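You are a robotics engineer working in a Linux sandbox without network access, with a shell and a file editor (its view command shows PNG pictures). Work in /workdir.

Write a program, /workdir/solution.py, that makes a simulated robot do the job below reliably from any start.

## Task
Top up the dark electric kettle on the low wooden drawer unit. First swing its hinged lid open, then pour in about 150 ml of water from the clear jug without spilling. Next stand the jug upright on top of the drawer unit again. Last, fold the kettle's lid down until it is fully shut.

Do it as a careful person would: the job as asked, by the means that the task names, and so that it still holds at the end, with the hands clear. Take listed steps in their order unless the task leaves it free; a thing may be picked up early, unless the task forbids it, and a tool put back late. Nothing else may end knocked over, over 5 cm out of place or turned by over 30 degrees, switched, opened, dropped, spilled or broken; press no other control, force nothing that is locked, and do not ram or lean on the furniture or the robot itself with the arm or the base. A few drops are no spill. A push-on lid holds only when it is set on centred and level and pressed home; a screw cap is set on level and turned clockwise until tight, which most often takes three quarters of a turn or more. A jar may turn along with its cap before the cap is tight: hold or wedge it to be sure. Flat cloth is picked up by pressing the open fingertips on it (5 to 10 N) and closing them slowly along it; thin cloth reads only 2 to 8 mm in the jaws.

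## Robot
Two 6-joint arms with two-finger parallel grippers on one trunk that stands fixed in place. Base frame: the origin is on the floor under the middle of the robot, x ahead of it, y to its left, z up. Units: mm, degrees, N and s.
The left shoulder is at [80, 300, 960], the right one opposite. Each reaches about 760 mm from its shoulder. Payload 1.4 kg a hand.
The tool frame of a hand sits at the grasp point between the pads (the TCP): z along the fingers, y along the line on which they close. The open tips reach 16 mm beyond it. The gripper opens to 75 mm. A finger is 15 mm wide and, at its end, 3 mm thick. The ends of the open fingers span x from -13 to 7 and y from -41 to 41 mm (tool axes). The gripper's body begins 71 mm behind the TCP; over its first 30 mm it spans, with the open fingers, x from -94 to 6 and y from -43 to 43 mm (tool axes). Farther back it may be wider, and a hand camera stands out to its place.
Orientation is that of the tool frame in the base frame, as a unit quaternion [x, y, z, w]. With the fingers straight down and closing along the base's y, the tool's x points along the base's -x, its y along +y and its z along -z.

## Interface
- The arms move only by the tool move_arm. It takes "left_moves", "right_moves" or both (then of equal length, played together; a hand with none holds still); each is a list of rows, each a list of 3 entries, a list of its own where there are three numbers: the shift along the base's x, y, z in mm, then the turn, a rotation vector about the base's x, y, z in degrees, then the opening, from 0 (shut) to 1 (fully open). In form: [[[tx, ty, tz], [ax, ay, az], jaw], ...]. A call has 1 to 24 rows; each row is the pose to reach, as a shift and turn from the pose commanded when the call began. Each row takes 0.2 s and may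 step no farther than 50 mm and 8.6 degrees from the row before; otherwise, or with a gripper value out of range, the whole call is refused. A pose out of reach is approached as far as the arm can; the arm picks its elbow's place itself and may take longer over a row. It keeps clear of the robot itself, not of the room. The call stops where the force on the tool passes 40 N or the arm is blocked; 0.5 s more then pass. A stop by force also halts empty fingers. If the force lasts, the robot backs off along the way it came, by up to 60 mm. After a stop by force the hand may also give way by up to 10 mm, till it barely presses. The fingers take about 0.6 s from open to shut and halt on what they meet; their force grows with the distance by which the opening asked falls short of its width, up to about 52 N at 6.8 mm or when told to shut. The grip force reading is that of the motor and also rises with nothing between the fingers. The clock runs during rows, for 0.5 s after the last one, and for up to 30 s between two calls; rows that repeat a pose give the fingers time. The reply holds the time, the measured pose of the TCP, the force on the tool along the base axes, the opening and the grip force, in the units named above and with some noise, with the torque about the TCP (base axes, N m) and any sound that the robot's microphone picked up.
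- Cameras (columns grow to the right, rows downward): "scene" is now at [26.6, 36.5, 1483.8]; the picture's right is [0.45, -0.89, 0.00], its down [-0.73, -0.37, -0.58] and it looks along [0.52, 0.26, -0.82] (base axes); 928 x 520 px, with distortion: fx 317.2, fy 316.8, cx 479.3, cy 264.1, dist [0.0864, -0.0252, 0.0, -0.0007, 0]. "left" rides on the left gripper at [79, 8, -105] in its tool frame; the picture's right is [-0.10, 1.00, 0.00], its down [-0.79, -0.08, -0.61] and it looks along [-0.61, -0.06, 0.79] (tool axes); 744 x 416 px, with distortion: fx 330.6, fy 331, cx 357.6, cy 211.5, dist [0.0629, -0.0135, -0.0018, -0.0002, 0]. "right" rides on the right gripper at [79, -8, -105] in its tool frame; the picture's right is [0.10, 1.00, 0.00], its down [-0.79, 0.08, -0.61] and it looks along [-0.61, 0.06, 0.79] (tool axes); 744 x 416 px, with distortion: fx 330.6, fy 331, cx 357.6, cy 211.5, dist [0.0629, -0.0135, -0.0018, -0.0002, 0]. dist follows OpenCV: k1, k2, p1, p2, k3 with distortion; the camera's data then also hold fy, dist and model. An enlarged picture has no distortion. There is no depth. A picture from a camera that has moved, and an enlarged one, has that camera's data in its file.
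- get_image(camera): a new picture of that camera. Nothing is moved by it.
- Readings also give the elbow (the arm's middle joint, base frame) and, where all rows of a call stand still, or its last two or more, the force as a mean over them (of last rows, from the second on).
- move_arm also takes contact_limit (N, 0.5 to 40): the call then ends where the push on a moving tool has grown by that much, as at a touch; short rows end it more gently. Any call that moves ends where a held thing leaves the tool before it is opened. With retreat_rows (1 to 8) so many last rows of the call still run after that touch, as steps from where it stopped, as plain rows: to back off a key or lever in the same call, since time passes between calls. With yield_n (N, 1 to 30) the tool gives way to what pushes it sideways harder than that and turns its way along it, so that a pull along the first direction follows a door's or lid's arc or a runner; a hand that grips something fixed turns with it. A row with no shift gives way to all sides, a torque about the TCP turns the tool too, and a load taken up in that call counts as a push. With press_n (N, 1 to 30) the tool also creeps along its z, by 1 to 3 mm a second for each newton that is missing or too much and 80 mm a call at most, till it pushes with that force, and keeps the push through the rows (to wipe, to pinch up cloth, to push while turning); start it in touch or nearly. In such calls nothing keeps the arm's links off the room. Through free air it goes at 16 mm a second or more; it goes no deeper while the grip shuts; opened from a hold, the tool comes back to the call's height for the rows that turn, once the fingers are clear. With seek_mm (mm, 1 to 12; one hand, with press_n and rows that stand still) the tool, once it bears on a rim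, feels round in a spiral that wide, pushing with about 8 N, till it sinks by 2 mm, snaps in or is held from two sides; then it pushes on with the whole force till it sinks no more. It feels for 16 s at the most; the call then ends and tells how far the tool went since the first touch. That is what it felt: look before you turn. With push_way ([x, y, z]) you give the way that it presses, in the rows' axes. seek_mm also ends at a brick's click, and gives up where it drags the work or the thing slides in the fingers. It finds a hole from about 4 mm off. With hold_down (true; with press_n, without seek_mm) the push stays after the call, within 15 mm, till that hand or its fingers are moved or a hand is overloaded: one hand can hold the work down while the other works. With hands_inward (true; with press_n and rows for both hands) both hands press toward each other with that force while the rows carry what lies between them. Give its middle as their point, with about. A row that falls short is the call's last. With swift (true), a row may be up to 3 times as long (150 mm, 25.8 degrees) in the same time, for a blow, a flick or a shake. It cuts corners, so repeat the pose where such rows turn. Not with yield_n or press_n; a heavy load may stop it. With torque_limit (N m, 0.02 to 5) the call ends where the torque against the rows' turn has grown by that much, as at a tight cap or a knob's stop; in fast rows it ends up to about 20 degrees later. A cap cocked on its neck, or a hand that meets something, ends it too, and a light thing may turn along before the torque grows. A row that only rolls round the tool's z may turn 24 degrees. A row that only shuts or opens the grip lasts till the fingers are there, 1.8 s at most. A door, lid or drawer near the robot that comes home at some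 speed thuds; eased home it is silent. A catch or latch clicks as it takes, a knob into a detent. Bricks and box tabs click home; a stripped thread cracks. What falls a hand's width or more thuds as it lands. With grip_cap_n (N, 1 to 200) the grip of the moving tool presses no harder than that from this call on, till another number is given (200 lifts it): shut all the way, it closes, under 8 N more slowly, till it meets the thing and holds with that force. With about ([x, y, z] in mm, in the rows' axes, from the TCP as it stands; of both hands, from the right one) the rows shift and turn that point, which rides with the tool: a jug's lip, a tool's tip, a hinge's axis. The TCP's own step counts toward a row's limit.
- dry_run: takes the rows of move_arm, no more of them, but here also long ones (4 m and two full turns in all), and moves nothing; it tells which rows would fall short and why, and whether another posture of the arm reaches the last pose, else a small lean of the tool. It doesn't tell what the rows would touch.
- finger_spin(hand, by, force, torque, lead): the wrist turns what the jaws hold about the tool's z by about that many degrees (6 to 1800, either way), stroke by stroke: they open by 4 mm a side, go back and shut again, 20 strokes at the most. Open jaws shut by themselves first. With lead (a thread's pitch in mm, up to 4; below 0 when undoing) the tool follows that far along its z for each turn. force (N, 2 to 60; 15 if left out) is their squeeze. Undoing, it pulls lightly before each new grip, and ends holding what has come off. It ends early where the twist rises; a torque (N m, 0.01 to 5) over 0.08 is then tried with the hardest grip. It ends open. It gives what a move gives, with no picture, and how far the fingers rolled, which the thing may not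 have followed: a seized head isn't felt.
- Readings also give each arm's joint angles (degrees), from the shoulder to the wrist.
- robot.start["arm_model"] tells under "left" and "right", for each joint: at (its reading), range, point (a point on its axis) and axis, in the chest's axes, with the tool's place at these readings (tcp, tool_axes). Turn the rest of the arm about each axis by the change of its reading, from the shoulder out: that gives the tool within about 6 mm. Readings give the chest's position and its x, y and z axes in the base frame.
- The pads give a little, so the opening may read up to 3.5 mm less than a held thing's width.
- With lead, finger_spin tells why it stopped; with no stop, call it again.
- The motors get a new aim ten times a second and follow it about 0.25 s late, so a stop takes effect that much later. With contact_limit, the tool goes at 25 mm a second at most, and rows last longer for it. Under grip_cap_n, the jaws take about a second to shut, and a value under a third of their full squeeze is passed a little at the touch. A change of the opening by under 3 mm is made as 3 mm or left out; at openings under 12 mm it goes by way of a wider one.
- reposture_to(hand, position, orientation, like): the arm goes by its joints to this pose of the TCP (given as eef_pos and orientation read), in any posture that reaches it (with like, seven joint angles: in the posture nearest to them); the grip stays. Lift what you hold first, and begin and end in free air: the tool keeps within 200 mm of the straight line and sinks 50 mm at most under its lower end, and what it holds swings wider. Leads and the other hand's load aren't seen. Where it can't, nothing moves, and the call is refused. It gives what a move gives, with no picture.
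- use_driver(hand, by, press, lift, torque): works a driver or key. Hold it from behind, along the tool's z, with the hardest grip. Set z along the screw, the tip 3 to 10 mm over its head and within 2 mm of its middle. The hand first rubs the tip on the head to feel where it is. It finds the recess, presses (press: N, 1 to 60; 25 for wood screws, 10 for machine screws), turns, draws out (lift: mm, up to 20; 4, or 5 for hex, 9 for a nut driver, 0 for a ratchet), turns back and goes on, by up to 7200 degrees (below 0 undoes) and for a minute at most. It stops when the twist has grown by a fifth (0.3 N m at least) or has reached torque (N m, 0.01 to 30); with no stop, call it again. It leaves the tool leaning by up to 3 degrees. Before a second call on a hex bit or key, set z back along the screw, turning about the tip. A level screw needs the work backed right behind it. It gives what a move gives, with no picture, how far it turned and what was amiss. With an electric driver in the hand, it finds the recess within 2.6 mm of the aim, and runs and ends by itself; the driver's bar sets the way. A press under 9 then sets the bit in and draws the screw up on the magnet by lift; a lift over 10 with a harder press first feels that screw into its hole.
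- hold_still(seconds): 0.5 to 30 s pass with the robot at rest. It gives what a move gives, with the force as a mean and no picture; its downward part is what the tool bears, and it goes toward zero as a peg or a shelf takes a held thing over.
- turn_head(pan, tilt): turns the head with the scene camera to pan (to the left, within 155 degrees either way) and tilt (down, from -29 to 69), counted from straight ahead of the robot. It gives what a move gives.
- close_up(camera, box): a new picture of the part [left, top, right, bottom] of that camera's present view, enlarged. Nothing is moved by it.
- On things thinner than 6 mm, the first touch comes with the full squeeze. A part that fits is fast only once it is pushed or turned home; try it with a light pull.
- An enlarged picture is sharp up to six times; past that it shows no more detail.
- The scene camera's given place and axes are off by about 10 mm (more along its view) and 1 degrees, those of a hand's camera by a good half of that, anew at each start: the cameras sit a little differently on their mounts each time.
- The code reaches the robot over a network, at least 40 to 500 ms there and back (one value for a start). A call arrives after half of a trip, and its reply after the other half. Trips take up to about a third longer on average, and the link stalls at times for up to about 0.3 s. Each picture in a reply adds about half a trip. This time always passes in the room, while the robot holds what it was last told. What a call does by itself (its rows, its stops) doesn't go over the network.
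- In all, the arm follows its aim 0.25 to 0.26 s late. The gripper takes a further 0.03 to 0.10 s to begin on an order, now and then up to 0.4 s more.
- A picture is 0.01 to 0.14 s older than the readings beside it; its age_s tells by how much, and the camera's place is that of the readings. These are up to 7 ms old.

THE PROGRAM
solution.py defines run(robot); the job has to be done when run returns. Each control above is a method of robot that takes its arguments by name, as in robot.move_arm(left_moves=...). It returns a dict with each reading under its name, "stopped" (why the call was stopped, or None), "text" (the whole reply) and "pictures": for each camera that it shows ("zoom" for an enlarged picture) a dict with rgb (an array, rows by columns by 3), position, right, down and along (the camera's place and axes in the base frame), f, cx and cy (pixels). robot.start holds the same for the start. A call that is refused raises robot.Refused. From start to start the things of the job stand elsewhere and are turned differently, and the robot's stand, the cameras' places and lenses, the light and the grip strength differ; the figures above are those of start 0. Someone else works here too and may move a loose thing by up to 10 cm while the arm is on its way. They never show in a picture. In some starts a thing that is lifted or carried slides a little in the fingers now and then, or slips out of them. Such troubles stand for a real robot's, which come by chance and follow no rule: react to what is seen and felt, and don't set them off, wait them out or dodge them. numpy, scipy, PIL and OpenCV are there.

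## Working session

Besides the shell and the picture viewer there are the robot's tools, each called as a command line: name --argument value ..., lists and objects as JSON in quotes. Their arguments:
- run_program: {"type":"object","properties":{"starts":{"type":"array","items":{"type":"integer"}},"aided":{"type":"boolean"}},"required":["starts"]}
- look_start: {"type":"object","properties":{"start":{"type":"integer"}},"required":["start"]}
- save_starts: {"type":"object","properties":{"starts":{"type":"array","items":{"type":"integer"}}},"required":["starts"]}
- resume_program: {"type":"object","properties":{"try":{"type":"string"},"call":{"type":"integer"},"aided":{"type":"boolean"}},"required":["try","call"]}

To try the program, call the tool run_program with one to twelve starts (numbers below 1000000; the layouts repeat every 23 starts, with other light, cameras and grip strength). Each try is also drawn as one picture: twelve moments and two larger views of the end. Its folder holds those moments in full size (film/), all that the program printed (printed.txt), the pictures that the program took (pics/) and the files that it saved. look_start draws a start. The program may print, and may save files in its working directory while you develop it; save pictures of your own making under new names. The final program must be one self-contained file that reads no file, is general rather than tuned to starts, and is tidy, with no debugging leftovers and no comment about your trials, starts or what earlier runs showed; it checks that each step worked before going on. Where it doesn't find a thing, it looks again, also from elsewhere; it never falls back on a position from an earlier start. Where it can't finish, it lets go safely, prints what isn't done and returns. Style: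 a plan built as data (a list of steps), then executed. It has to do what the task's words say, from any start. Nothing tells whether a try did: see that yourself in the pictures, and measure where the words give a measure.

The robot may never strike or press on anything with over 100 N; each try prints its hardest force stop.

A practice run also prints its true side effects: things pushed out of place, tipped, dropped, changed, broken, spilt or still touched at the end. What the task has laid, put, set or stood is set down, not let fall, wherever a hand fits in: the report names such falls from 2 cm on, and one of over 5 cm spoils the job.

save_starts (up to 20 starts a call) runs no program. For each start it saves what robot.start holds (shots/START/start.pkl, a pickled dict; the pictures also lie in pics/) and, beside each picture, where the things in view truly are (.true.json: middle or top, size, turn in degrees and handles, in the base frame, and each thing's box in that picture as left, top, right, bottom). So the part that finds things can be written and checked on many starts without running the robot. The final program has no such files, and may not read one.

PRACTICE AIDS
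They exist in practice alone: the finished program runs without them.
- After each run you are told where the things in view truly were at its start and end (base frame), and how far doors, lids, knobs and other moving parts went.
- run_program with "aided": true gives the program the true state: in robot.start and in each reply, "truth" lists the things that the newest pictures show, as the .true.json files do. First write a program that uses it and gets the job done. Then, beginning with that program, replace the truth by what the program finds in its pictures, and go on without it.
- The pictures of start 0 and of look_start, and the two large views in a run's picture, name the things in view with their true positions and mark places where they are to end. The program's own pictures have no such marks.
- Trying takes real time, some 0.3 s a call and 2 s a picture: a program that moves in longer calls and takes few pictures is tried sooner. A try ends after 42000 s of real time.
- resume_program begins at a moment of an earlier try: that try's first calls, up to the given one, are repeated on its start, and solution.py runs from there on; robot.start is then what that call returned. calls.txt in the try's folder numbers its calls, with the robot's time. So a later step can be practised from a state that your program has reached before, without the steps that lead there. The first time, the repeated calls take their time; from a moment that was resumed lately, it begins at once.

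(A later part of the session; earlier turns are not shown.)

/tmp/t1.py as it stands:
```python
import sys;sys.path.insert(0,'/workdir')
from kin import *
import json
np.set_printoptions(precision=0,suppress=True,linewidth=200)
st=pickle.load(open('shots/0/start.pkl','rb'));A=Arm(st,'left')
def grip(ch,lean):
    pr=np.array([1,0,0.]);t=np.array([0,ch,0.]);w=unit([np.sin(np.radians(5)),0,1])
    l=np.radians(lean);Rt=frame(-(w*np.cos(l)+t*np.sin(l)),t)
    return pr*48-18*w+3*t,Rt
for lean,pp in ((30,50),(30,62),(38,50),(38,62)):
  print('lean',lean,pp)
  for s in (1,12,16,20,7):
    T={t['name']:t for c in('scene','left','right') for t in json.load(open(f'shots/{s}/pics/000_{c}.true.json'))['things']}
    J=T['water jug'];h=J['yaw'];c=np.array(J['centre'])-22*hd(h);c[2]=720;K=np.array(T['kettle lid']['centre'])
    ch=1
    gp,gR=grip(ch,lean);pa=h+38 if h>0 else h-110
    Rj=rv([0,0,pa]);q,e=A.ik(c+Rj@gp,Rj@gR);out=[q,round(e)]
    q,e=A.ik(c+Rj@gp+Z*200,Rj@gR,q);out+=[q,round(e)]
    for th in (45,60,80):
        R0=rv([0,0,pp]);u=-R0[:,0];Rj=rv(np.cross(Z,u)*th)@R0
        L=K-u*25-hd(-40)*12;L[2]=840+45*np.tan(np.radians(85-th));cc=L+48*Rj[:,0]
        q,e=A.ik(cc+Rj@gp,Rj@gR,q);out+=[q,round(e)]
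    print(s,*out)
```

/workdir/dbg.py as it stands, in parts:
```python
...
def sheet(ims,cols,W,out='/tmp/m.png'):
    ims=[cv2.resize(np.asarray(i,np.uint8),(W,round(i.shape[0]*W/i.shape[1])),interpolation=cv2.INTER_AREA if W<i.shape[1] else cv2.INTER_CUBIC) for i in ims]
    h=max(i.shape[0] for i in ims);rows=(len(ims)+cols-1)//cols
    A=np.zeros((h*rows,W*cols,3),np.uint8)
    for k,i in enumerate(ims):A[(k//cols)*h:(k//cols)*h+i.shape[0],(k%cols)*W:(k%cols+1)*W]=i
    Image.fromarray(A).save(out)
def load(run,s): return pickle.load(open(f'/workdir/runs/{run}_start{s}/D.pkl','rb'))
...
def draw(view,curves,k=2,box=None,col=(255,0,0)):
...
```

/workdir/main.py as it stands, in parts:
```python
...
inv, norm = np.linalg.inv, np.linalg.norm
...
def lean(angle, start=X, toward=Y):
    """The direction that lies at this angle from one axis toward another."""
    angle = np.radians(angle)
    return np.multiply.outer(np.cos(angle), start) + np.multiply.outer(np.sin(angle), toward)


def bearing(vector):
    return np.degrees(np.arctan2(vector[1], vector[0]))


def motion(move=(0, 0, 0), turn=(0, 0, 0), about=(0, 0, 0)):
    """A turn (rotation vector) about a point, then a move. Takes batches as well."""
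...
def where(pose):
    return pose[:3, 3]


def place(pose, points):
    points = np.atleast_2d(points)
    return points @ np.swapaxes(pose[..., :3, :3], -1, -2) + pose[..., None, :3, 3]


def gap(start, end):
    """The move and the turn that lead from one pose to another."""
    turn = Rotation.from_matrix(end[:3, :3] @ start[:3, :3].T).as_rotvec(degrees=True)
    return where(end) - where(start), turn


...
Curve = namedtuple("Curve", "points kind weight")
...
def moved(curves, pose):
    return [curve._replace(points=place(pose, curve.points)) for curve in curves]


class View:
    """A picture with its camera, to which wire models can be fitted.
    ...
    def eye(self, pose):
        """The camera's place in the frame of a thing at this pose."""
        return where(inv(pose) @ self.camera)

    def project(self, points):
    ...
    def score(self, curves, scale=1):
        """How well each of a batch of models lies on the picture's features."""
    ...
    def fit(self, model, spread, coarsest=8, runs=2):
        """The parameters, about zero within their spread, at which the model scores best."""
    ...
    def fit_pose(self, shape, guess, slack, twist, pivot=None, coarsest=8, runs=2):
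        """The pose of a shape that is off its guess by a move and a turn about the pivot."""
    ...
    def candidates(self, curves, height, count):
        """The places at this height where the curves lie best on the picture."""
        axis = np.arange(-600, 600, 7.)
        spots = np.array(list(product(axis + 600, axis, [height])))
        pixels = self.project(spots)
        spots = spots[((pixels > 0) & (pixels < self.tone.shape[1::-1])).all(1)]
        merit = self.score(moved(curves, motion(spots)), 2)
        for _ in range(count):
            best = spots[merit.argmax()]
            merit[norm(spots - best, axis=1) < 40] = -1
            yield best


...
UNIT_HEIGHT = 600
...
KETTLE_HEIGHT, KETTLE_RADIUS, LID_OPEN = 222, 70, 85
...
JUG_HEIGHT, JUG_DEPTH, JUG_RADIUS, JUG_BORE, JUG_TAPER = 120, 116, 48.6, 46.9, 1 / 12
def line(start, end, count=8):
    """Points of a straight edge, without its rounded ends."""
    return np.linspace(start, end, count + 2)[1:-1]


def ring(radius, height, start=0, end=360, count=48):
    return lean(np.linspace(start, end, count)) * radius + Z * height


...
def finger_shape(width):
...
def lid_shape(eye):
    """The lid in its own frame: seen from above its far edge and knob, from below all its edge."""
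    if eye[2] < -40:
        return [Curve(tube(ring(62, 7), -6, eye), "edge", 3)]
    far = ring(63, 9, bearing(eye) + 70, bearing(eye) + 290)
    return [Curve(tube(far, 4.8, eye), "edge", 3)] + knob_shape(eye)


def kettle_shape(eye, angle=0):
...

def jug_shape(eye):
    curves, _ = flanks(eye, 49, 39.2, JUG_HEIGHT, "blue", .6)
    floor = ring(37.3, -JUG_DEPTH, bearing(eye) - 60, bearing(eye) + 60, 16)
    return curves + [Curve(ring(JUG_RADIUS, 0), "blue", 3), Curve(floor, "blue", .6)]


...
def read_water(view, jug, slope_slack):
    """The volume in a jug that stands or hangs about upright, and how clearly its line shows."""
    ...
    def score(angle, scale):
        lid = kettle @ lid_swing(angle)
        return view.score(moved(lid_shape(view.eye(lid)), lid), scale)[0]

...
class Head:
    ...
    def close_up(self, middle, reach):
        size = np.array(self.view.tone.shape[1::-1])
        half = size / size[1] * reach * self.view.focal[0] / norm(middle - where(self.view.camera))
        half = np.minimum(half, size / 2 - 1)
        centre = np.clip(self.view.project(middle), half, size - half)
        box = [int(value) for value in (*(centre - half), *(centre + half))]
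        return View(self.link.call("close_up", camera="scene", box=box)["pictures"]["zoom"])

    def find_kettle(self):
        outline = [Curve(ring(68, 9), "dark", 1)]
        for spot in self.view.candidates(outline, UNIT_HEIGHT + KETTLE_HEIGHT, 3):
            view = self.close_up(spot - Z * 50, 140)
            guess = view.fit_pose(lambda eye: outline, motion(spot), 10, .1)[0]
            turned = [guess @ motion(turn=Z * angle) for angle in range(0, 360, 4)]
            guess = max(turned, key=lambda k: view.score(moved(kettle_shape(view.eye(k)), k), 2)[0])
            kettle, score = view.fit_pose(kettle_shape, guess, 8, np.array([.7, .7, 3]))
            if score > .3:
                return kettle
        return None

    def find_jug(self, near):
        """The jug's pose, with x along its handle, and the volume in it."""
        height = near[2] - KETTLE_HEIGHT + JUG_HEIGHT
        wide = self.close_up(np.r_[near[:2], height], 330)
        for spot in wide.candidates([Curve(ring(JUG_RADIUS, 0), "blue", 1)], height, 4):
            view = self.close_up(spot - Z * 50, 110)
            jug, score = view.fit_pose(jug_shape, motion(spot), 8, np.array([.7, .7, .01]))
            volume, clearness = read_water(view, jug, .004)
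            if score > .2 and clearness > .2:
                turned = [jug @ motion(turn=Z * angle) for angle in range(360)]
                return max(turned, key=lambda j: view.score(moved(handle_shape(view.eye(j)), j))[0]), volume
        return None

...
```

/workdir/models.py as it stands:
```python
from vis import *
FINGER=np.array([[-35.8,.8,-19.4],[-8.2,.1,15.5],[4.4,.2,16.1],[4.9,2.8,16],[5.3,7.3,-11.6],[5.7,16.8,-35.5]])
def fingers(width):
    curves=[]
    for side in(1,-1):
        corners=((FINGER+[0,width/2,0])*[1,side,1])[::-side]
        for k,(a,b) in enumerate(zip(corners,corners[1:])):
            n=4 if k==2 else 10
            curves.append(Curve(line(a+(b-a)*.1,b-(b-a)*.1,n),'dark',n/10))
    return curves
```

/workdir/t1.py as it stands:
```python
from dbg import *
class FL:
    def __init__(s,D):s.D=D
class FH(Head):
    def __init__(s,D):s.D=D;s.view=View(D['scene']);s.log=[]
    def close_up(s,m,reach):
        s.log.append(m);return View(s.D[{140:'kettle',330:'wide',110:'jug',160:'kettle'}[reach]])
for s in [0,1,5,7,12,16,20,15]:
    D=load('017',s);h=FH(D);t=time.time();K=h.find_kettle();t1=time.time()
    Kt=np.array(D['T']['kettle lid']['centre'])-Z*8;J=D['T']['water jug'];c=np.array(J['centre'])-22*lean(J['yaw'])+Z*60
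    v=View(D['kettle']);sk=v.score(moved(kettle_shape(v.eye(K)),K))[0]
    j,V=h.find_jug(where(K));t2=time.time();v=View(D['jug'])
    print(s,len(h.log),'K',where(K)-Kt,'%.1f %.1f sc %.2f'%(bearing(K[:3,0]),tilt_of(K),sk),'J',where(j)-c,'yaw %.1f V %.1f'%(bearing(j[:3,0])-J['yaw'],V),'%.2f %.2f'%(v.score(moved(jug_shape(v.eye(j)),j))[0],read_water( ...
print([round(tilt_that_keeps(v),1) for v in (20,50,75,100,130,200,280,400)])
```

```bash
cd /workdir && cat > t2.py <<'E'
from dbg import *
ims=[]
for s in [0,1,5,7,12,16]:
    D=load('017',s);v=View(D['scene']);Kt=np.array(D['T']['kettle lid']['centre'])-Z*8
    outline=[Curve(ring(68,9),'dark',1)]
    c=list(v.candidates(outline,822,3));print(s,Kt,[x for x in c],[v.score(moved(outline,motion(x)),2)[0] for x in c])
    z=View(D['kettle'])
    g,sc=z.fit_pose(lambda e:outline,motion(c[0]),10,.1);print('  ',where(g),sc)
    turned=[g@motion(turn=Z*a) for a in range(0,360,4)]
    g=max(turned,key=lambda k:z.score(moved(kettle_shape(z.eye(k)),k),2)[0])
    K,sc=z.fit_pose(kettle_shape,g,8,np.array([.7,.7,3]));print('  ',bearing(g[:3,0]),where(K),bearing(K[:3,0]),sc)
    ims.append(draw(z,moved(kettle_shape(z.eye(K)),K),1))
sheet(ims,3,600)
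E
python t2.py
```

```text
0 [533. -17. 822.] [array([406., -19., 822.]), array([ 910., -236.,  822.]), array([413.,  30., 822.])] [np.float64(0.43760020544550365), np.float64(0.35290648826168575), np.float64(0.3466387521605669)]
   [407.  -17.1 811.2] 0.2637502603651891
   -47.94377299453382 [407.4 -16.3 811.8] -46.1354841293136 0.15736598004565044
1 [603. -17. 822.] [array([469., -12., 822.]), array([ 973., -208.,  822.]), array([ 847., -439.,  822.])] [np.float64(0.39829739788242474), np.float64(0.36811960028090046), np.float64(0.3425956137688688)]
   [477.3 -10.1 824.8] 0.22101219354735394
   -136.0182985505529 [485.6  -9.2 812.6] -135.80715529041873 0.14697852408434342
5 [533. -17. 822.] [array([406., -19., 822.]), array([ 910., -236.,  822.]), array([406.,  23., 822.])] [np.float64(0.49145755695584864), np.float64(0.3337454197179852), np.float64(0.30206743274492653)]
   [400.9 -19.7 819.4] 0.26306440715731166
   -151.99064366583792 [406.1 -20.2 815.2] -148.53272226049182 0.14392915151260932
7 [568.  19. 822.] [array([434.,   9., 822.]), array([ 994., -264.,  822.]), array([ 693., -271.,  822.])] [np.float64(0.3930316793310233), np.float64(0.3246181849567475), np.float64(0.29036341597339016)]
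   [446.5  11.6 817.4] 0.27879164914665033
   -136.0333868332892 [439.7  10.5 824.7] -136.49047288776026 0.18353477483067743
12 [533. -17. 822.] [array([406., -19., 822.]), array([ 861., -600.,  822.]), array([ 889., -229.,  822.])] [np.float64(0.43316597460061296), np.float64(0.3746731011268503), np.float64(0.32888831875591396)]
   [410.5 -16.6 802.8] 0.2359975686011048
   -159.97025927738383 [413.9 -17.6 799.5] -157.43052973359602 0.1073847920502765
16 [533. -17. 822.] [array([406., -12., 822.]), array([ 917., -229.,  822.]), array([ 931., -285.,  822.])] [np.float64(0.431681617784237), np.float64(0.3031945629628538), np.float64(0.2982737503381129)]
   [406.3 -10.2 819.4] 0.2609116757050611
   131.9957464165562 [404.9  -9.8 818.5] 132.11776814972967 0.14953937933833844
```

```bash
cd /workdir && cat > t2.py <<'E'
from dbg import *
ims=[]
for s in [0,1,5,7,12,16]:
    D=load('017',s);v=View(D['scene']);Kt=np.array(D['T']['kettle lid']['centre'])-Z*8
    K=motion(Kt,Z*-40)
    ims.append(draw(v,moved(kettle_shape(v.eye(K)),K),2,box=(300,130,640,400)))
sheet(ims,3,600)
E
python t2.py; cat f3.py | head -60
```

```text
from dv import *
from models import *
S=[0,1,5,7,12,16,20,15];DS={s:load('017',s) for s in S}
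names='Rl zl rho Rg zg Rt Rb kx kw kl kz kb sx sw sz Rbase zbase'.split()
g0=np.array([63,9,5, 68,1, 69,74, -42,7.2,15,28,14, -89,24,0, 80,-200.])
def kettle(g,eye):
    Rl,zl,rho,Rg,zg,Rt,Rb,kx,kw,kl,kz,kb,sx,sw,sz,Rbase,zbase=g
    az=np.degrees(np.arctan2(eye[1],eye[0]));half=np.degrees(np.arccos(70/np.hypot(*eye[:2])))
    cs=[Curve(ring(Rl,zl,az+half-8,az+368-half,50),'edge',3,rho),Curve(ring(Rg,zg,az-half+10,az+half-10,30),'edge',1.5)]
    for s in(1,-1):
        h=heading(az+s*half);cs.append(Curve(line(h*Rt-UP*15,h*Rb-UP*160,14),'edge',.7))
    top=[np.array([kx+a*kw,b*kl,kz]) for a,b in((1,1),(-1,1),(-1,-1),(1,-1),(1,1))]
    for a,b in zip(top,top[1:]): cs.append(Curve(line(a+(b-a)*.15,b-(b-a)*.15,6),'edge',.3))
    bear=[np.cross(unit(np.array([-42,0,0])-eye),unit(np.array([-42+a*7,b*15,0])-eye))[2] for a,b in((1,1),(-1,1),(-1,-1),(1,-1))]
    for k in(np.argmin(bear),np.argmax(bear)): cs.append(Curve(line(top[k]-UP*2,top[k]-UP*(kz-kb-2),6),'edge',.3))
    for s in(1,-1): cs.append(Curve(line([sx+2,s*2,sz],[-68,s*sw*.9,sz],8),'edge',.3))
    cs.append(Curve(ring(Rbase,zbase,az-80,az+80,24),'edge',.7))
    return cs
def handview(D,k,cache={}):
    ref='R0' if k[0]=='R' else 'L0';key=(id(D),ref)
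    if key not in cache:
        v=toolview(D[ref]);t,sc=v.fit(lambda p:placed(fingers(D[ref]['width']),p,np.eye(3)),[1,0,-1],[5,5,5])
        cache[key]=(v.eye-t+[1,0,-.5],v.axes)
    v=View(D[k]);pos,R=D[k]['tool'];v.eye=pos+R@cache[key][0];v.axes=cache[key][1]@R.T;return v
def kpos(D):
    K=np.array(D['T']['kettle lid']['centre']);K[2]=822;return K
R0=turn([0,0,-40])
if __name__=='__main__':
    x=list(g0);sig=[3]*len(g0);sig[1]=3;sig[4]=.1;items=[];lab=[]
    for s in S:
        D=DS[s];K=kpos(D)
        for k in('kettle','L0','L1','L2','R0','R1','R2'):
            v=View(D[k]) if k=='kettle' else handview(D,k)
            eye=(v.eye-K)@R0;cs=kettle(g0,eye)
            p,sc=v.fit(lambda p:placed(cs,K+p[:,:3],turn(p[:,3:])@R0),np.zeros(6),[10,10,10,2.5,2.5,2.5],scales=(12,8,4,2,1,.5))
            eye=(v.eye-K-p[:3])@turn(p[3:])@R0
            i=len(x);x+=list(p);sig+=[10]*3+[3]*3;lab.append((s,k,sc))
            items.append((v,lambda x,i=i,eye=eye,K=K:placed(kettle(x[:len(g0)],eye),K+x[i:i+3],turn(x[i+3:i+6])@R0),list(range(len(g0)))+list(range(i,i+6))))
    x=bundle(items,np.array(x),np.array(sig,float),6,4)
    print(dict(zip(names,np.round(x[:len(g0)],1).tolist())))
    for (s,k,sc),p in zip(lab,x[len(g0):].reshape(-1,6)):print(s,k,'%.2f'%sc,p)
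    sheet([draw(items[0][0],items[0][1](x),2,(200,100,700,450))]+[draw(v,f(x),2,(150,0,550,230)) for v,f,_ in items[1:7]+items[23:25]],3,620)
```

View /tmp/m.png

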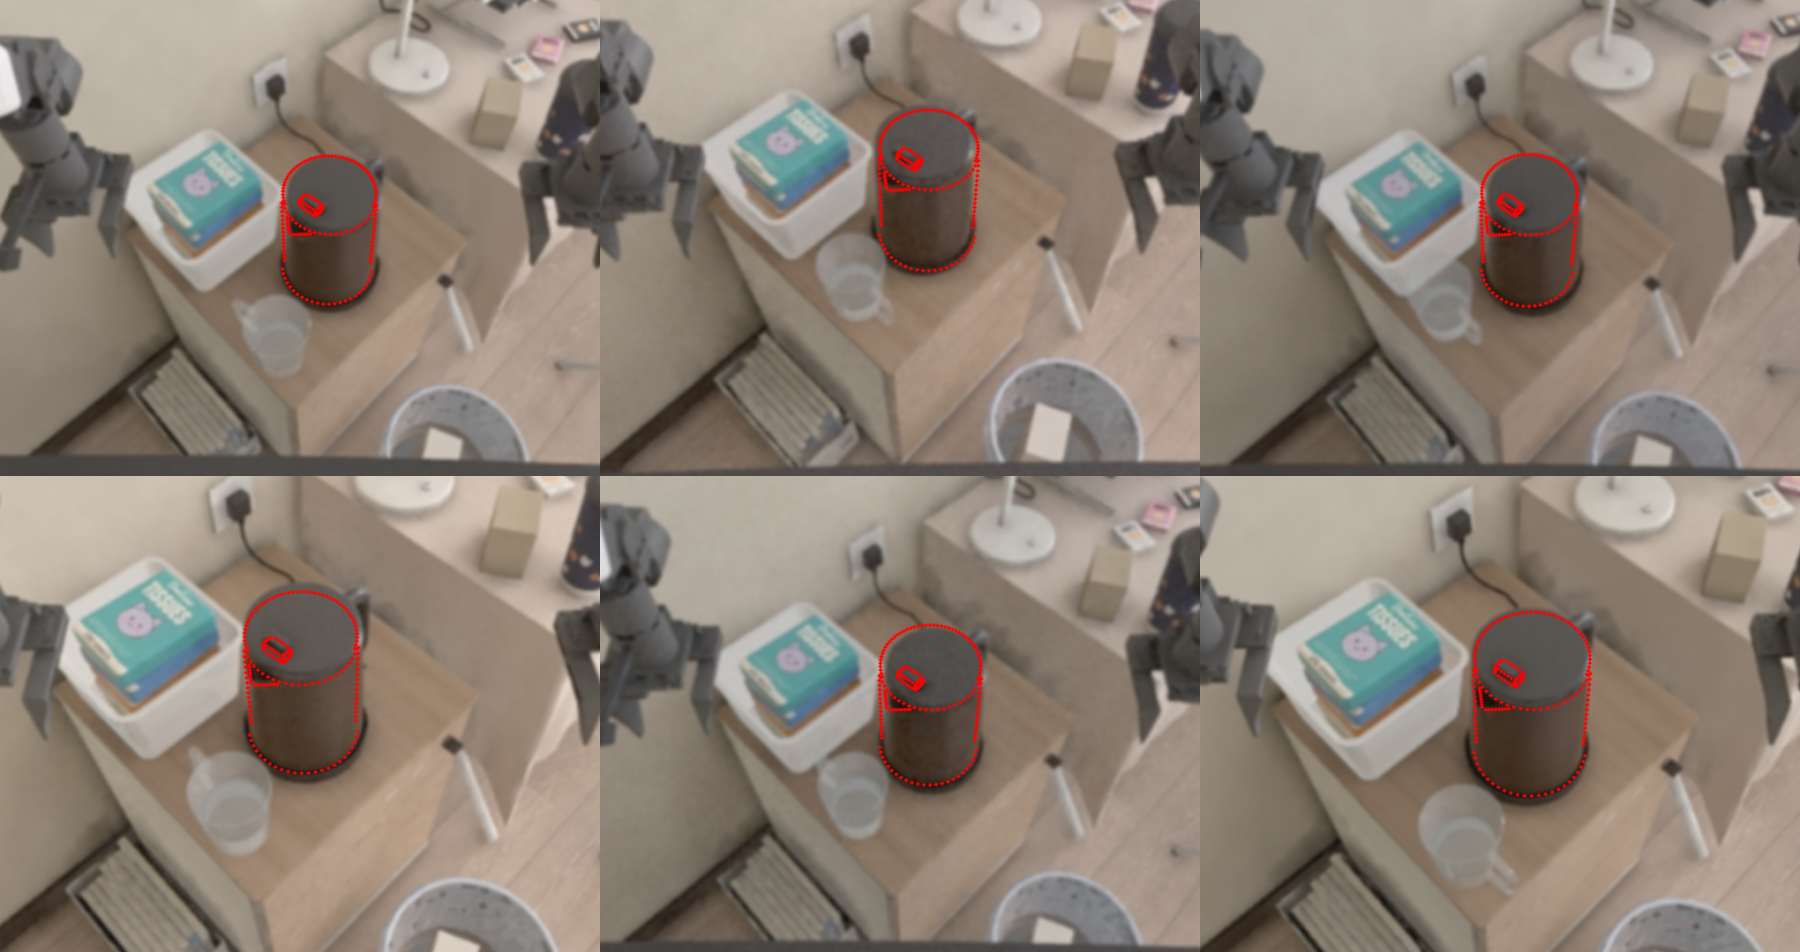

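```bash
cd /workdir && python - <<'E'
s=open('main.py').read()
s=s.replace('''        """The places at this height where the curves lie best on the picture."""
        axis = np.arange(-600, 600, 7.)
        spots = np.array(list(product(axis + 600, axis, [height])))
        pixels = self.project(spots)
        spots = spots[((pixels > 0) & (pixels < self.tone.shape[1::-1])).all(1)]
        merit = self.score(moved(curves, motion(spots)), 2)
        for _ in range(count):
            best = spots[merit.argmax()]
            merit[norm(spots - best, axis=1) < 40] = -1
            yield best
''','''        """The poses at this height, x toward the camera, where the curves lie best on the picture."""
        axis = np.arange(-500, 500, 7.)
        spots = np.array(list(product(axis + 600, axis, [height])))
        pixels = self.project(spots)
        spots = spots[((pixels > 0) & (pixels < self.tone.shape[1::-1])).all(1)]
        poses = motion(spots, np.outer(bearing((where(self.camera) - spots).T), Z))
        merit = self.score(moved(curves, poses), 2)
        for _ in range(count):
            best = merit.argmax()
            merit[norm(spots - spots[best], axis=1) < 40] = -1
            yield poses[best]
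''')
s=s.replace('''def jug_shape(eye):''','''def kettle_outline():
    """The kettle as a dark patch, seen from above and from along x."""
    return [Curve(ring(68, 9, 90, 270, 20), "dark", 1), Curve(line([0, -70, 0], [0, -76, -190]), "dark", 1),
            Curve(ring(84, -215, -90, 90, 20), "dark", 1), Curve(line([0, 76, -190], [0, 70, 0]), "dark", 1)]


def jug_shape(eye):''')
s=s.replace('''        outline = [Curve(ring(68, 9), "dark", 1)]
        for spot in self.view.candidates(outline, UNIT_HEIGHT + KETTLE_HEIGHT, 3):
            view = self.close_up(spot - Z * 50, 140)
            guess = view.fit_pose(lambda eye: outline, motion(spot), 10, .1)[0]
''','''        for guess in self.view.candidates(kettle_outline(), UNIT_HEIGHT + KETTLE_HEIGHT, 3):
            view = self.close_up(where(guess) - Z * 70, 150)
            guess = view.fit_pose(lambda eye: kettle_shape(eye)[:4] + kettle_outline(), guess, 8, .1)[0]
''')
s=s.replace('''        for spot in wide.candidates([Curve(ring(JUG_RADIUS, 0), "blue", 1)], height, 4):
            view = self.close_up(spot - Z * 50, 110)
            jug, score = view.fit_pose(jug_shape, motion(spot), 8, np.array([.7, .7, .01]))
''','''        for guess in wide.candidates([Curve(ring(JUG_RADIUS, 0), "blue", 1)], height, 4):
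            view = self.close_up(where(guess) - Z * 50, 110)
            jug, score = view.fit_pose(jug_shape, guess, 8, np.array([.7, .7, .01]))
''')
open('main.py','w').write(s)
E
sed -i 's/{140:/{150:/' t1.py; python t1.py
```

```text
0 3 K [ 3.  -6.5 -3.3] -38.5 0.7 sc 0.45 J [ 0.8 -3.7  3.3] yaw -0.0 V 201.4 0.64 0.69 t 1.2 0.6 lid -0.2 0.51
1 4 K [7.7 6.5 0.7] -38.6 0.5 sc 0.45 J [ 7.   2.3 -0.2] yaw 0.9 V 206.6 0.57 0.49 t 1.2 0.9 lid 0.2 0.49
5 4 K [-2.3 -9.   1.6] -38.8 0.7 sc 0.44 J [-3.  -9.6  4.1] yaw 0.0 V 215.8 0.52 0.48 t 1.1 0.9 lid 0.2 0.49
7 3 K [-11.5  -2.6  27.1] -38.1 1.2 sc 0.44 J [-13.5  -1.6  31.4] yaw -0.5 V 272.3 0.63 0.52 t 1.1 0.6 lid 0.2 0.49
12 3 K [  5.8  -7.7 -14. ] -40.0 0.3 sc 0.45 J [  9.5  -6.1 -14.6] yaw -0.0 V 243.7 0.59 0.46 t 1.1 0.6 lid 0.2 0.50
16 3 K [-2.4  2.6  8.7] -38.6 0.3 sc 0.43 J [-4.3  3.4 14. ] yaw -0.7 V 198.8 0.64 0.60 t 1.0 0.7 lid 0.2 0.46
20 3 K [ 0.8 -5.5 -1. ] -40.1 0.9 sc 0.46 J [ 3.8 -5.4 -1.7] yaw -0.2 V 241.0 0.47 0.44 t 1.2 0.7 lid 0.2 0.50
15 3 K [-13.7   3.4  -8.9] -37.7 0.2 sc 0.42 J [-20.1   4.5   1.7] yaw 0.2 V 273.6 0.61 0.67 t 1.2 0.6 lid -0.1 0.49
[79.8, 75.2, 72.1, 69.3, 66.2, 59.8, 53.0, 40.2]
```

```bash
cd /workdir && cat e11.py && cat > t3.py <<'E'
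from dbg import *
def toolpose(d):
    T=np.eye(4);T[:3,3],T[:3,:3]=d['tool'];return T
def calib(d):
    v=View(d);v.camera=inv(toolpose(d))@v.camera;cs=finger_shape(d['width'])
    e,sc=v.fit(lambda p:moved(cs,motion(p)),np.full(3,6),runs=4)
    return motion(-e)@v.camera,e,sc
if __name__=='__main__':
  for s in [0,1,5,7,12,16,20,15]:
    D=load('017',s);print(s,*['%s %s %.2f w%.0f|'%(k,*calib(D[k])[1:],D[k]['width']) for k in('L0','L1','J0','R0','R1')])
    m=calib(D['L0'])[0]
    Kt=motion(np.array(D['T']['kettle lid']['centre'])-Z*8,Z*-40);J=D['T']['water jug'];Jt=motion(np.array(J['centre'])-22*lean(J['yaw'])+Z*60,Z*J['yaw'])
    for k,shape,G in(('L0',kettle_shape,Kt),('L1',kettle_shape,Kt),('L2',kettle_shape,Kt),('J0',jug_shape,Jt),('J1',jug_shape,Jt)):
        v=View(D[k]);T=toolpose(D[k]);v.camera=T@m;t=time.time()
        P,sc=v.fit_pose(shape,G,12,2.5,place(T,[0,0,-190])[0],14,3)
        print('   ',k,*gap(G,P),'%.2f %.1fs'%(sc,time.time()-t),('water %.0f %.2f'%read_water(v,P,.01)) if k[0]=='J' else '')
E
python t3.py
```

```text
def run(robot):
    b=Rb(robot);b.head(0,57);l,r=b.L,b.R
    D={}
    def keep(k,p,arm=None):
        D[k]=dict(p);
        if arm: D[k]['tool']=arm.pose();D[k]['q']=arm.q();D[k]['width']=arm.get('width')
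    D['scene']=b.scene
    L=b.T['kettle lid'];kn=np.array(L['handles'][0]);pv=np.array(L['pivot']);ax=hd(50);K=np.array(L['centre']);d=hd(-40)
    J=b.T['water jug'];h=J['yaw'];c=np.array(J['centre'])-22*hd(h);c[2]=720
    D['T']=dict(b.T)
    keep('wide',b.zoom([500,30,720],260));keep('kettle',b.zoom(K-Z*50,130));keep('lid',b.zoom(K,85));keep('jug',b.zoom(c-Z*50,105))
    lh,rh=l.pose(),r.pose()
    th=np.radians(50);R=frame(-Z*np.cos(th)+d*np.sin(th),-ax)
    sp=K-d*79;sp[2]=822;p=sp-R@[-3,0,16]
    l.goto(p+Z*110-d*60,R,jaw=1,tol=2);keep('L0',look(b,'left'),l)
    l.goto(p+Z*70-d*30,R,jaw=0,tol=2);keep('L1',look(b,'left'),l)
    l.goto(p+Z*35-d*10,R,tol=2);keep('L2',look(b,'left'),l)
    gp,gR=grip(35,14);pa=h+42 if h>0 else h-110
    Rj=rv([0,0,pa]);p=c+Rj@gp;R=Rj@gR
    l.goto(p+Z*200-Rj[:,0]*0+Rj[:,1]*60,R,jaw=1)
    l.goto(p+Z*100+Rj[:,1]*70,R,jaw=1,tol=2);keep('J0',look(b,'left'),l)
    l.goto(p+Z*55+Rj[:,1]*15,R,jaw=.6,tol=2);keep('J1',look(b,'left'),l)
    be=np.radians(25);Rr=frame(ax*np.cos(be)-Z*np.sin(be),-Z)
    pk=kn+Z*(16*np.sin(be)+7*np.cos(be)-5)
    r.goto(pk-ax*110+Z*70,Rr,jaw=1,tol=2);keep('R0',look(b,'right'),r)
    r.goto(pk-ax*50+Z*50,Rr,jaw=.6,tol=2);keep('R1',look(b,'right'),r)
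    r.goto(pk-ax*20+Z*30,Rr,jaw=.6,tol=2);keep('R2',look(b,'right'),r)
    for s in('left','right'):
        D['s'+s]=dict(robot.start['pictures'][s]);D['s'+s]['tool']=(lh if s=='left' else rh)
    pickle.dump(D,open('D.pkl','wb'))
0 L0 [-5.  -1.8 -4.8] 0.46 w75| L1 [-11.7  -3.2   1.9] 0.24 w0| J0 [  2.6  -4.7 -16.6] 0.30 w75| R0 [ 5.2 -3.3 -4.4] 0.79 w75| R1 [ 5.7 -3.4 -5.1] 0.80 w45|
    L0 [ 0.5 -3.8  7.6] [-0.8 -0.6  1.5] 0.44 0.9s 
    L1 [-1.  -4.3  6.4] [-0.9 -0.7  1.3] 0.42 0.9s 
    L2 [-0.9 -3.2  6.5] [-1.2 -0.2  2. ] 0.44 0.8s 
    J0 [ 7.8 -7.6 -2.6] [-1.7 -3.  -1. ] 0.30 0.4s water 181 0.30
    J1 [-0.1 -3.3  3.5] [-1.1 -0.3 -1.5] 0.33 0.5s water 203 0.29
1 L0 [ 0.  -5.   4.9] 0.56 w75| L1 [-4.9 -6.   9.2] 0.18 w0| J0 [-0.4 -5.2  5.3] 0.63 w75| R0 [-1.8  3.3  4.7] 0.79 w75| R1 [-2.   3.3  4.5] 0.81 w45|
    L0 [-3.7 -9.3 11.4] [-0.5 -2.8 -2.5] 0.43 0.9s 
    L1 [-4.7 -7.6  9.6] [-0.7 -2.5 -2.1] 0.42 0.9s 
    L2 [-3.2 -3.7 10. ] [-1.2 -2.  -1.3] 0.40 1.0s 
    J0 [  0.4 -12.5  -4. ] [-0.8  0.  -4.8] 0.33 0.5s water 195 0.27
    J1 [-0.4 -6.1 -1.3] [-1.2  0.1  0.4] 0.32 0.4s water 204 0.21
5 L0 [-4.7  9.  -1.7] 0.53 w75| L1 [-11.1   9.8   2.7] 0.19 w0| J0 [-4.8  8.7 -2.1] 0.66 w75| R0 [ 6.3  3.9 -6.1] 0.61 w75| R1 [ 6.   3.7 -6.1] 0.66 w45|
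    L0 [9.4 0.4 7.5] [ 0.1 -1.3  3.7] 0.46 0.9s 
    L1 [ 7.7 -1.2  8.6] [ 0.1 -1.5  3.2] 0.47 0.9s 
    L2 [ 7.  -2.9  7.9] [-0.8 -0.7  4.7] 0.44 0.9s 
    J0 [16.  -5.1  6.1] [ 1.9 -3.8 -1.2] 0.32 0.4s water 211 0.27
    J1 [ 9.7 -6.4  5.3] [ 1.1 -3.1  0.3] 0.31 0.3s water 212 0.23
7 L0 [1.1 3.4 1.7] 0.47 w75| L1 [-5.8  2.9  9. ] 0.32 w0| J0 [ 1.8  2.7 -0.1] 0.39 w75| R0 [ 0.4 -1.5 -1.8] 0.77 w75| R1 [ 1.4 -1.8 -2.2] 0.80 w45|
    L0 [-3.3 -3.3 -4.9] [-0.6  1.6  0.3] 0.43 0.8s 
    L1 [-1.  -1.1 -4.7] [-0.5  1.4  0.1] 0.41 0.9s 
    L2 [ 0.7  0.6 -5.2] [-0.8  2.1  1.1] 0.40 0.9s 
    J0 [  5.4  -2.7 -12.4] [-1.4 -0.6  3.1] 0.31 0.4s water 259 0.19
    J1 [ 4.6 -4.6 -6.8] [1.7 0.8 0.2] 0.33 0.4s water 259 0.20
12 L0 [-1.7 -3.6  0.6] 0.48 w75| L1 [-8.1 -4.1  6.5] 0.17 w0| J0 [ 3.7  0.9 12.8] 0.17 w75| R0 [ 2.5 -6.1 -7.9] 0.72 w75| R1 [ 2.6 -6.1 -8. ] 0.72 w45|
    L0 [-0.1 -6.9 11. ] [ 1.4 -3.6 -1. ] 0.41 0.8s 
    L1 [-2.6 -8.3  9.8] [ 1.4 -3.9 -1.7] 0.42 0.8s 
    L2 [-4.8 -8.9  8.6] [ 1.4 -3.8 -1.4] 0.40 0.8s 
    J0 [  5.1 -10.6   1.7] [ 0.5 -3.6 -3.5] 0.32 0.4s water 224 0.27
    J1 [ 0.2 -4.9  2.9] [ 1.8 -2.1  0.9] 0.32 0.4s water 244 0.25
16 L0 [ 3.1 -0.2 -6. ] 0.51 w75| L1 [-7.  -1.2  6.9] 0.29 w0| J0 [ 2.3 -0.8 -4.9] 0.46 w75| R0 [ 6.  -3.6 -6. ] 0.67 w75| R1 [ 5.7 -4.4 -6.3] 0.69 w45|
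    L0 [-5.5 -8.7  3.6] [-0.3 -1.1 -2.4] 0.42 0.8s 
    L1 [-4.4 -7.6  2.7] [-0.6 -1.1 -1.8] 0.42 0.8s 
    L2 [-3.4 -6.1  1.8] [-0.9 -0.6 -1.3] 0.39 0.8s 
    J0 [-10.6  -7.1  -6.6] [-1.4  2.9 -1.8] 0.33 0.3s water 191 0.15
    J1 [-7.3 -3.9 -3.6] [-0.8  2.9 -0.6] 0.31 0.4s water 195 0.19
20 L0 [ 7.6 -1.4 -2.1] 0.59 w75| L1 [-3.2 -2.2 12.2] 0.25 w0| J0 [ 7.4 -1.  -2.8] 0.71 w75| R0 [-2.1  3.7  5.9] 0.73 w75| R1 [-1.8  3.6  5.7] 0.74 w45|
    L0 [ 2.7 -7.8 20.6] [-0.  -4.8 -0.1] 0.43 0.8s 
    L1 [-0.2 -8.8 19.1] [-0.4 -4.8  0.3] 0.42 0.9s 
    L2 [ -3.8 -10.   18. ] [-0.3 -4.8 -0.5] 0.40 0.9s 
    J0 [  7.5 -16.5   8.1] [ 0.2 -3.7 -0.2] 0.30 0.4s water 244 0.36
    J1 [  3.7 -10.7   7.8] [ 0.4 -3.9 -0.9] 0.27 0.4s water 246 0.32
15 L0 [ 0.4  4.  -6.4] 0.51 w75| L1 [-10.8   4.    6.9] 0.28 w0| J0 [ 0.5  3.6 -6.5] 0.44 w75| R0 [ 6.1 -3.9 -5.4] 0.76 w75| R1 [ 6.4 -3.9 -5.8] 0.76 w45|
    L0 [-0.4 -7.6 17.4] [-1.5 -2.5 -0.3] 0.43 0.9s 
    L1 [-1.4 -6.5 16.3] [-1.6 -2.5  0.4] 0.41 0.8s 
    L2 [-3.3 -5.7 14.4] [-1.8 -2.3  0.5] 0.41 1.0s 
    J0 [  4.5 -22.5   2.9] [-0.6 -1.8 -1.9] 0.33 0.4s water 267 0.27
    J1 [ -2.1 -11.9   9.9] [-2.5 -0.6  0.3] 0.34 0.4s water 283 0.32
```

```bash
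cd /workdir && cat > t4.py <<'E'
from t3 import *
ims=[]
for s,k in((0,'J0'),(12,'J0'),(7,'J0'),(0,'L0'),(0,'L1'),(0,'R0'),(0,'sleft'),(12,'sleft'),(0,'sright')):
    D=load('017',s);d=D[k];d.setdefault('width',75.1);m,e,sc=calib(d);v=View(d);v.camera=m;print(s,k,e,sc)
    ims.append(draw(v,finger_shape(d['width']),1))
sheet(ims,3,640)
E
python t4.py
```

```text
0 J0 [  2.6  -4.7 -16.6] 0.3001445006542233
12 J0 [ 3.7  0.9 12.8] 0.16905827280749613
7 J0 [ 1.8  2.7 -0.1] 0.3878399647083233
0 L0 [-5.  -1.8 -4.8] 0.4557656114350151
0 L1 [-11.7  -3.2   1.9] 0.2393150929364887
0 R0 [ 5.2 -3.3 -4.4] 0.7921682912404755
0 sleft [-5.5 -2.3 -4.3] 0.5976078455223091
12 sleft [-1.4 -3.1  0.4] 0.5591764759346082
0 sright [ 5.3 -3.1 -5. ] 0.5575503675029903
```

View /tmp/m.png

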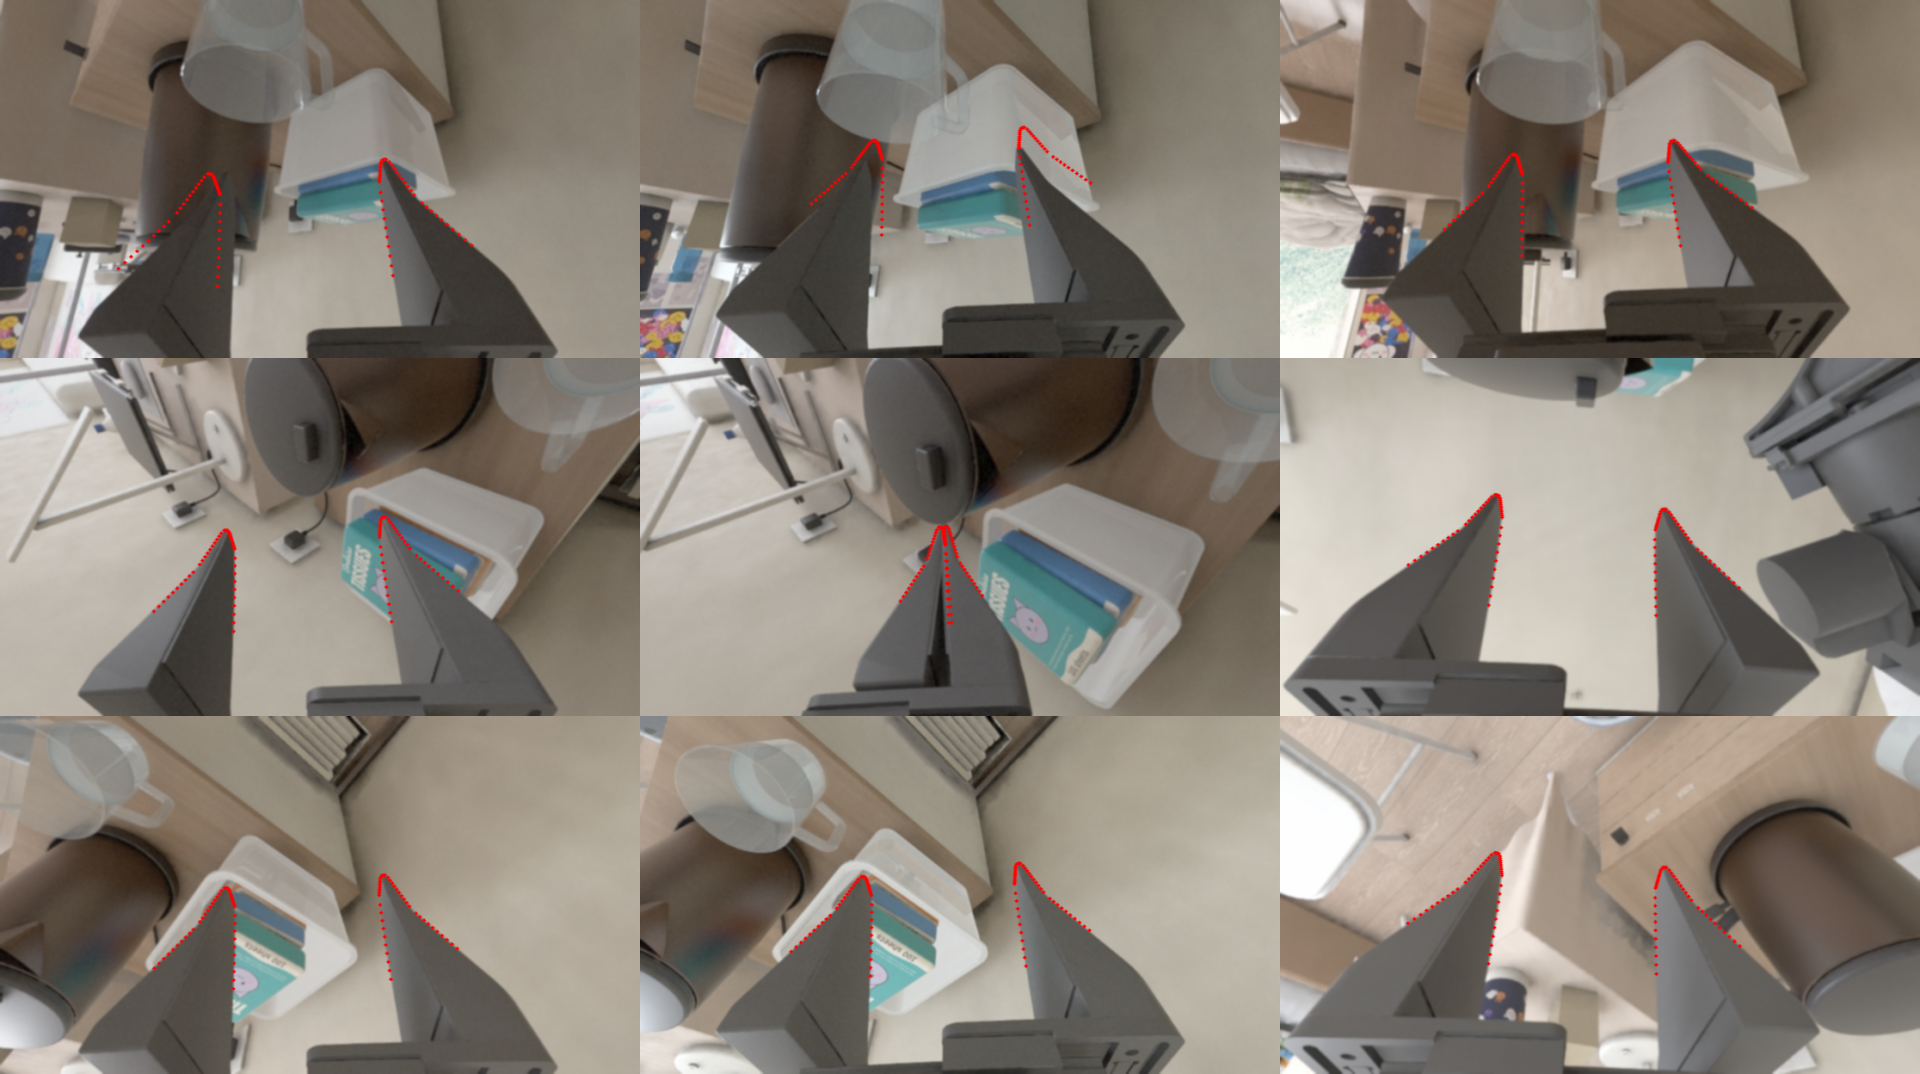

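```bash
cd /workdir && cat > t5.py <<'E'
from t3 import *
ims=[]
for s in [0,1,5,7,12,16,20,15]:
    D=load('017',s);m=calib(D['R0'])[0]
    Kt=motion(np.array(D['T']['kettle lid']['centre'])-Z*8,Z*-40)
    out=[]
    for k in('R0','R1','R2'):
        v=View(D[k]);T=toolpose(D[k]);v.camera=T@m
        P,sc=v.fit_pose(lid_shape,Kt,7,1.,place(T,[0,0,-190])[0],14,3)
        P2,sc2=v.fit_pose(knob_shape,P,4,.3,None,4,2)
        f=lambda P:place(inv(Kt)@P,KNOB)[0]-KNOB
        out.append('%s %s %.2f %s %.2f eye z %.0f|'%(k,f(P),sc,f(P2),sc2,v.eye(P)[2]))
        if s in(0,7,20,12): ims.append(draw(v,moved(lid_shape(v.eye(P)),P),2,(150,0,600,230)))
    print(s,*out)
sheet(ims,3,640)
E
python t5.py
```

```text
0 R0 [ 0.7  3.1 -5.2] 0.61 [ 0.7  9.6 -7.1] 0.64 eye z 76| R1 [ 1.3  3.  -3.2] 0.63 [ 1.4  5.8 -4. ] 0.68 eye z 56| R2 [ 1.9  2.2 -2.5] 0.61 [ 2.   5.4 -3. ] 0.58 eye z 35|
1 R0 [-6.7  1.7  8.8] 0.62 [-6.8  4.4  8.2] 0.59 eye z 71| R1 [-18.5 -13.7   8.4] 0.32 [-18.5 -14.1   5.1] 0.14 eye z 49| R2 [-5.5 -0.   7.7] 0.62 [-5.9  2.4  7.4] 0.64 eye z 30|
5 R0 [-1.8  5.5 22.5] 0.40 [-1.8  3.4 22.9] 0.56 eye z 58| R1 [-5.8  2.8 20.1] 0.34 [-6.1  3.7 20.1] 0.44 eye z 41| R2 [-8.6  2.6 18.3] 0.48 [-9.   5.1 18.3] 0.55 eye z 21|
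7 R0 [-9.7  1.4 25.6] 0.61 [-10.    6.9  24.8] 0.58 eye z 62| R1 [-10.6   1.7  21.4] 0.49 [-10.7   2.9  21.3] 0.63 eye z 31| R2 [-11.2   4.1  16.5] 0.49 [-10.6   2.1  18.9] 0.57 eye z 15|
12 R0 [ 0.2  1.5 -9.5] 0.55 [  0.4   3.  -10. ] 0.61 eye z 74| R1 [-11.9 -17.9  -6.7] 0.32 [-12.  -17.2  -9.3] 0.27 eye z 57| R2 [ 2.9  0.  -6. ] 0.53 [ 3.   0.9 -6.1] 0.52 eye z 35|
16 R0 [-3.   0.4  7.6] 0.64 [-3.1  6.8  6. ] 0.62 eye z 75| R1 [-1.5 -0.1  6.2] 0.63 [-1.5  4.1  5.3] 0.62 eye z 54| R2 [-1.3 14.7  4.5] 0.48 [-1.3 16.   4.3] 0.63 eye z 30|
20 R0 [-1.9  1.8 19.3] 0.56 [-2.   3.2 18.9] 0.53 eye z 63| R1 [-5.4  1.5 17.2] 0.57 [-5.6  4.3 16.8] 0.51 eye z 43| R2 [-6.9  4.3 16.3] 0.52 [-7.   5.6 16.4] 0.55 eye z 18|
15 R0 [-5.3 -1.7 17.8] 0.60 [-5.6  4.4 16.7] 0.59 eye z 66| R1 [-8.8 -0.9 15. ] 0.62 [-8.9  1.1 14.6] 0.60 eye z 48| R2 [ 6.6 15.8  3.5] 0.35 [ 8.6 17.3  0.7] 0.43 eye z 25|
```

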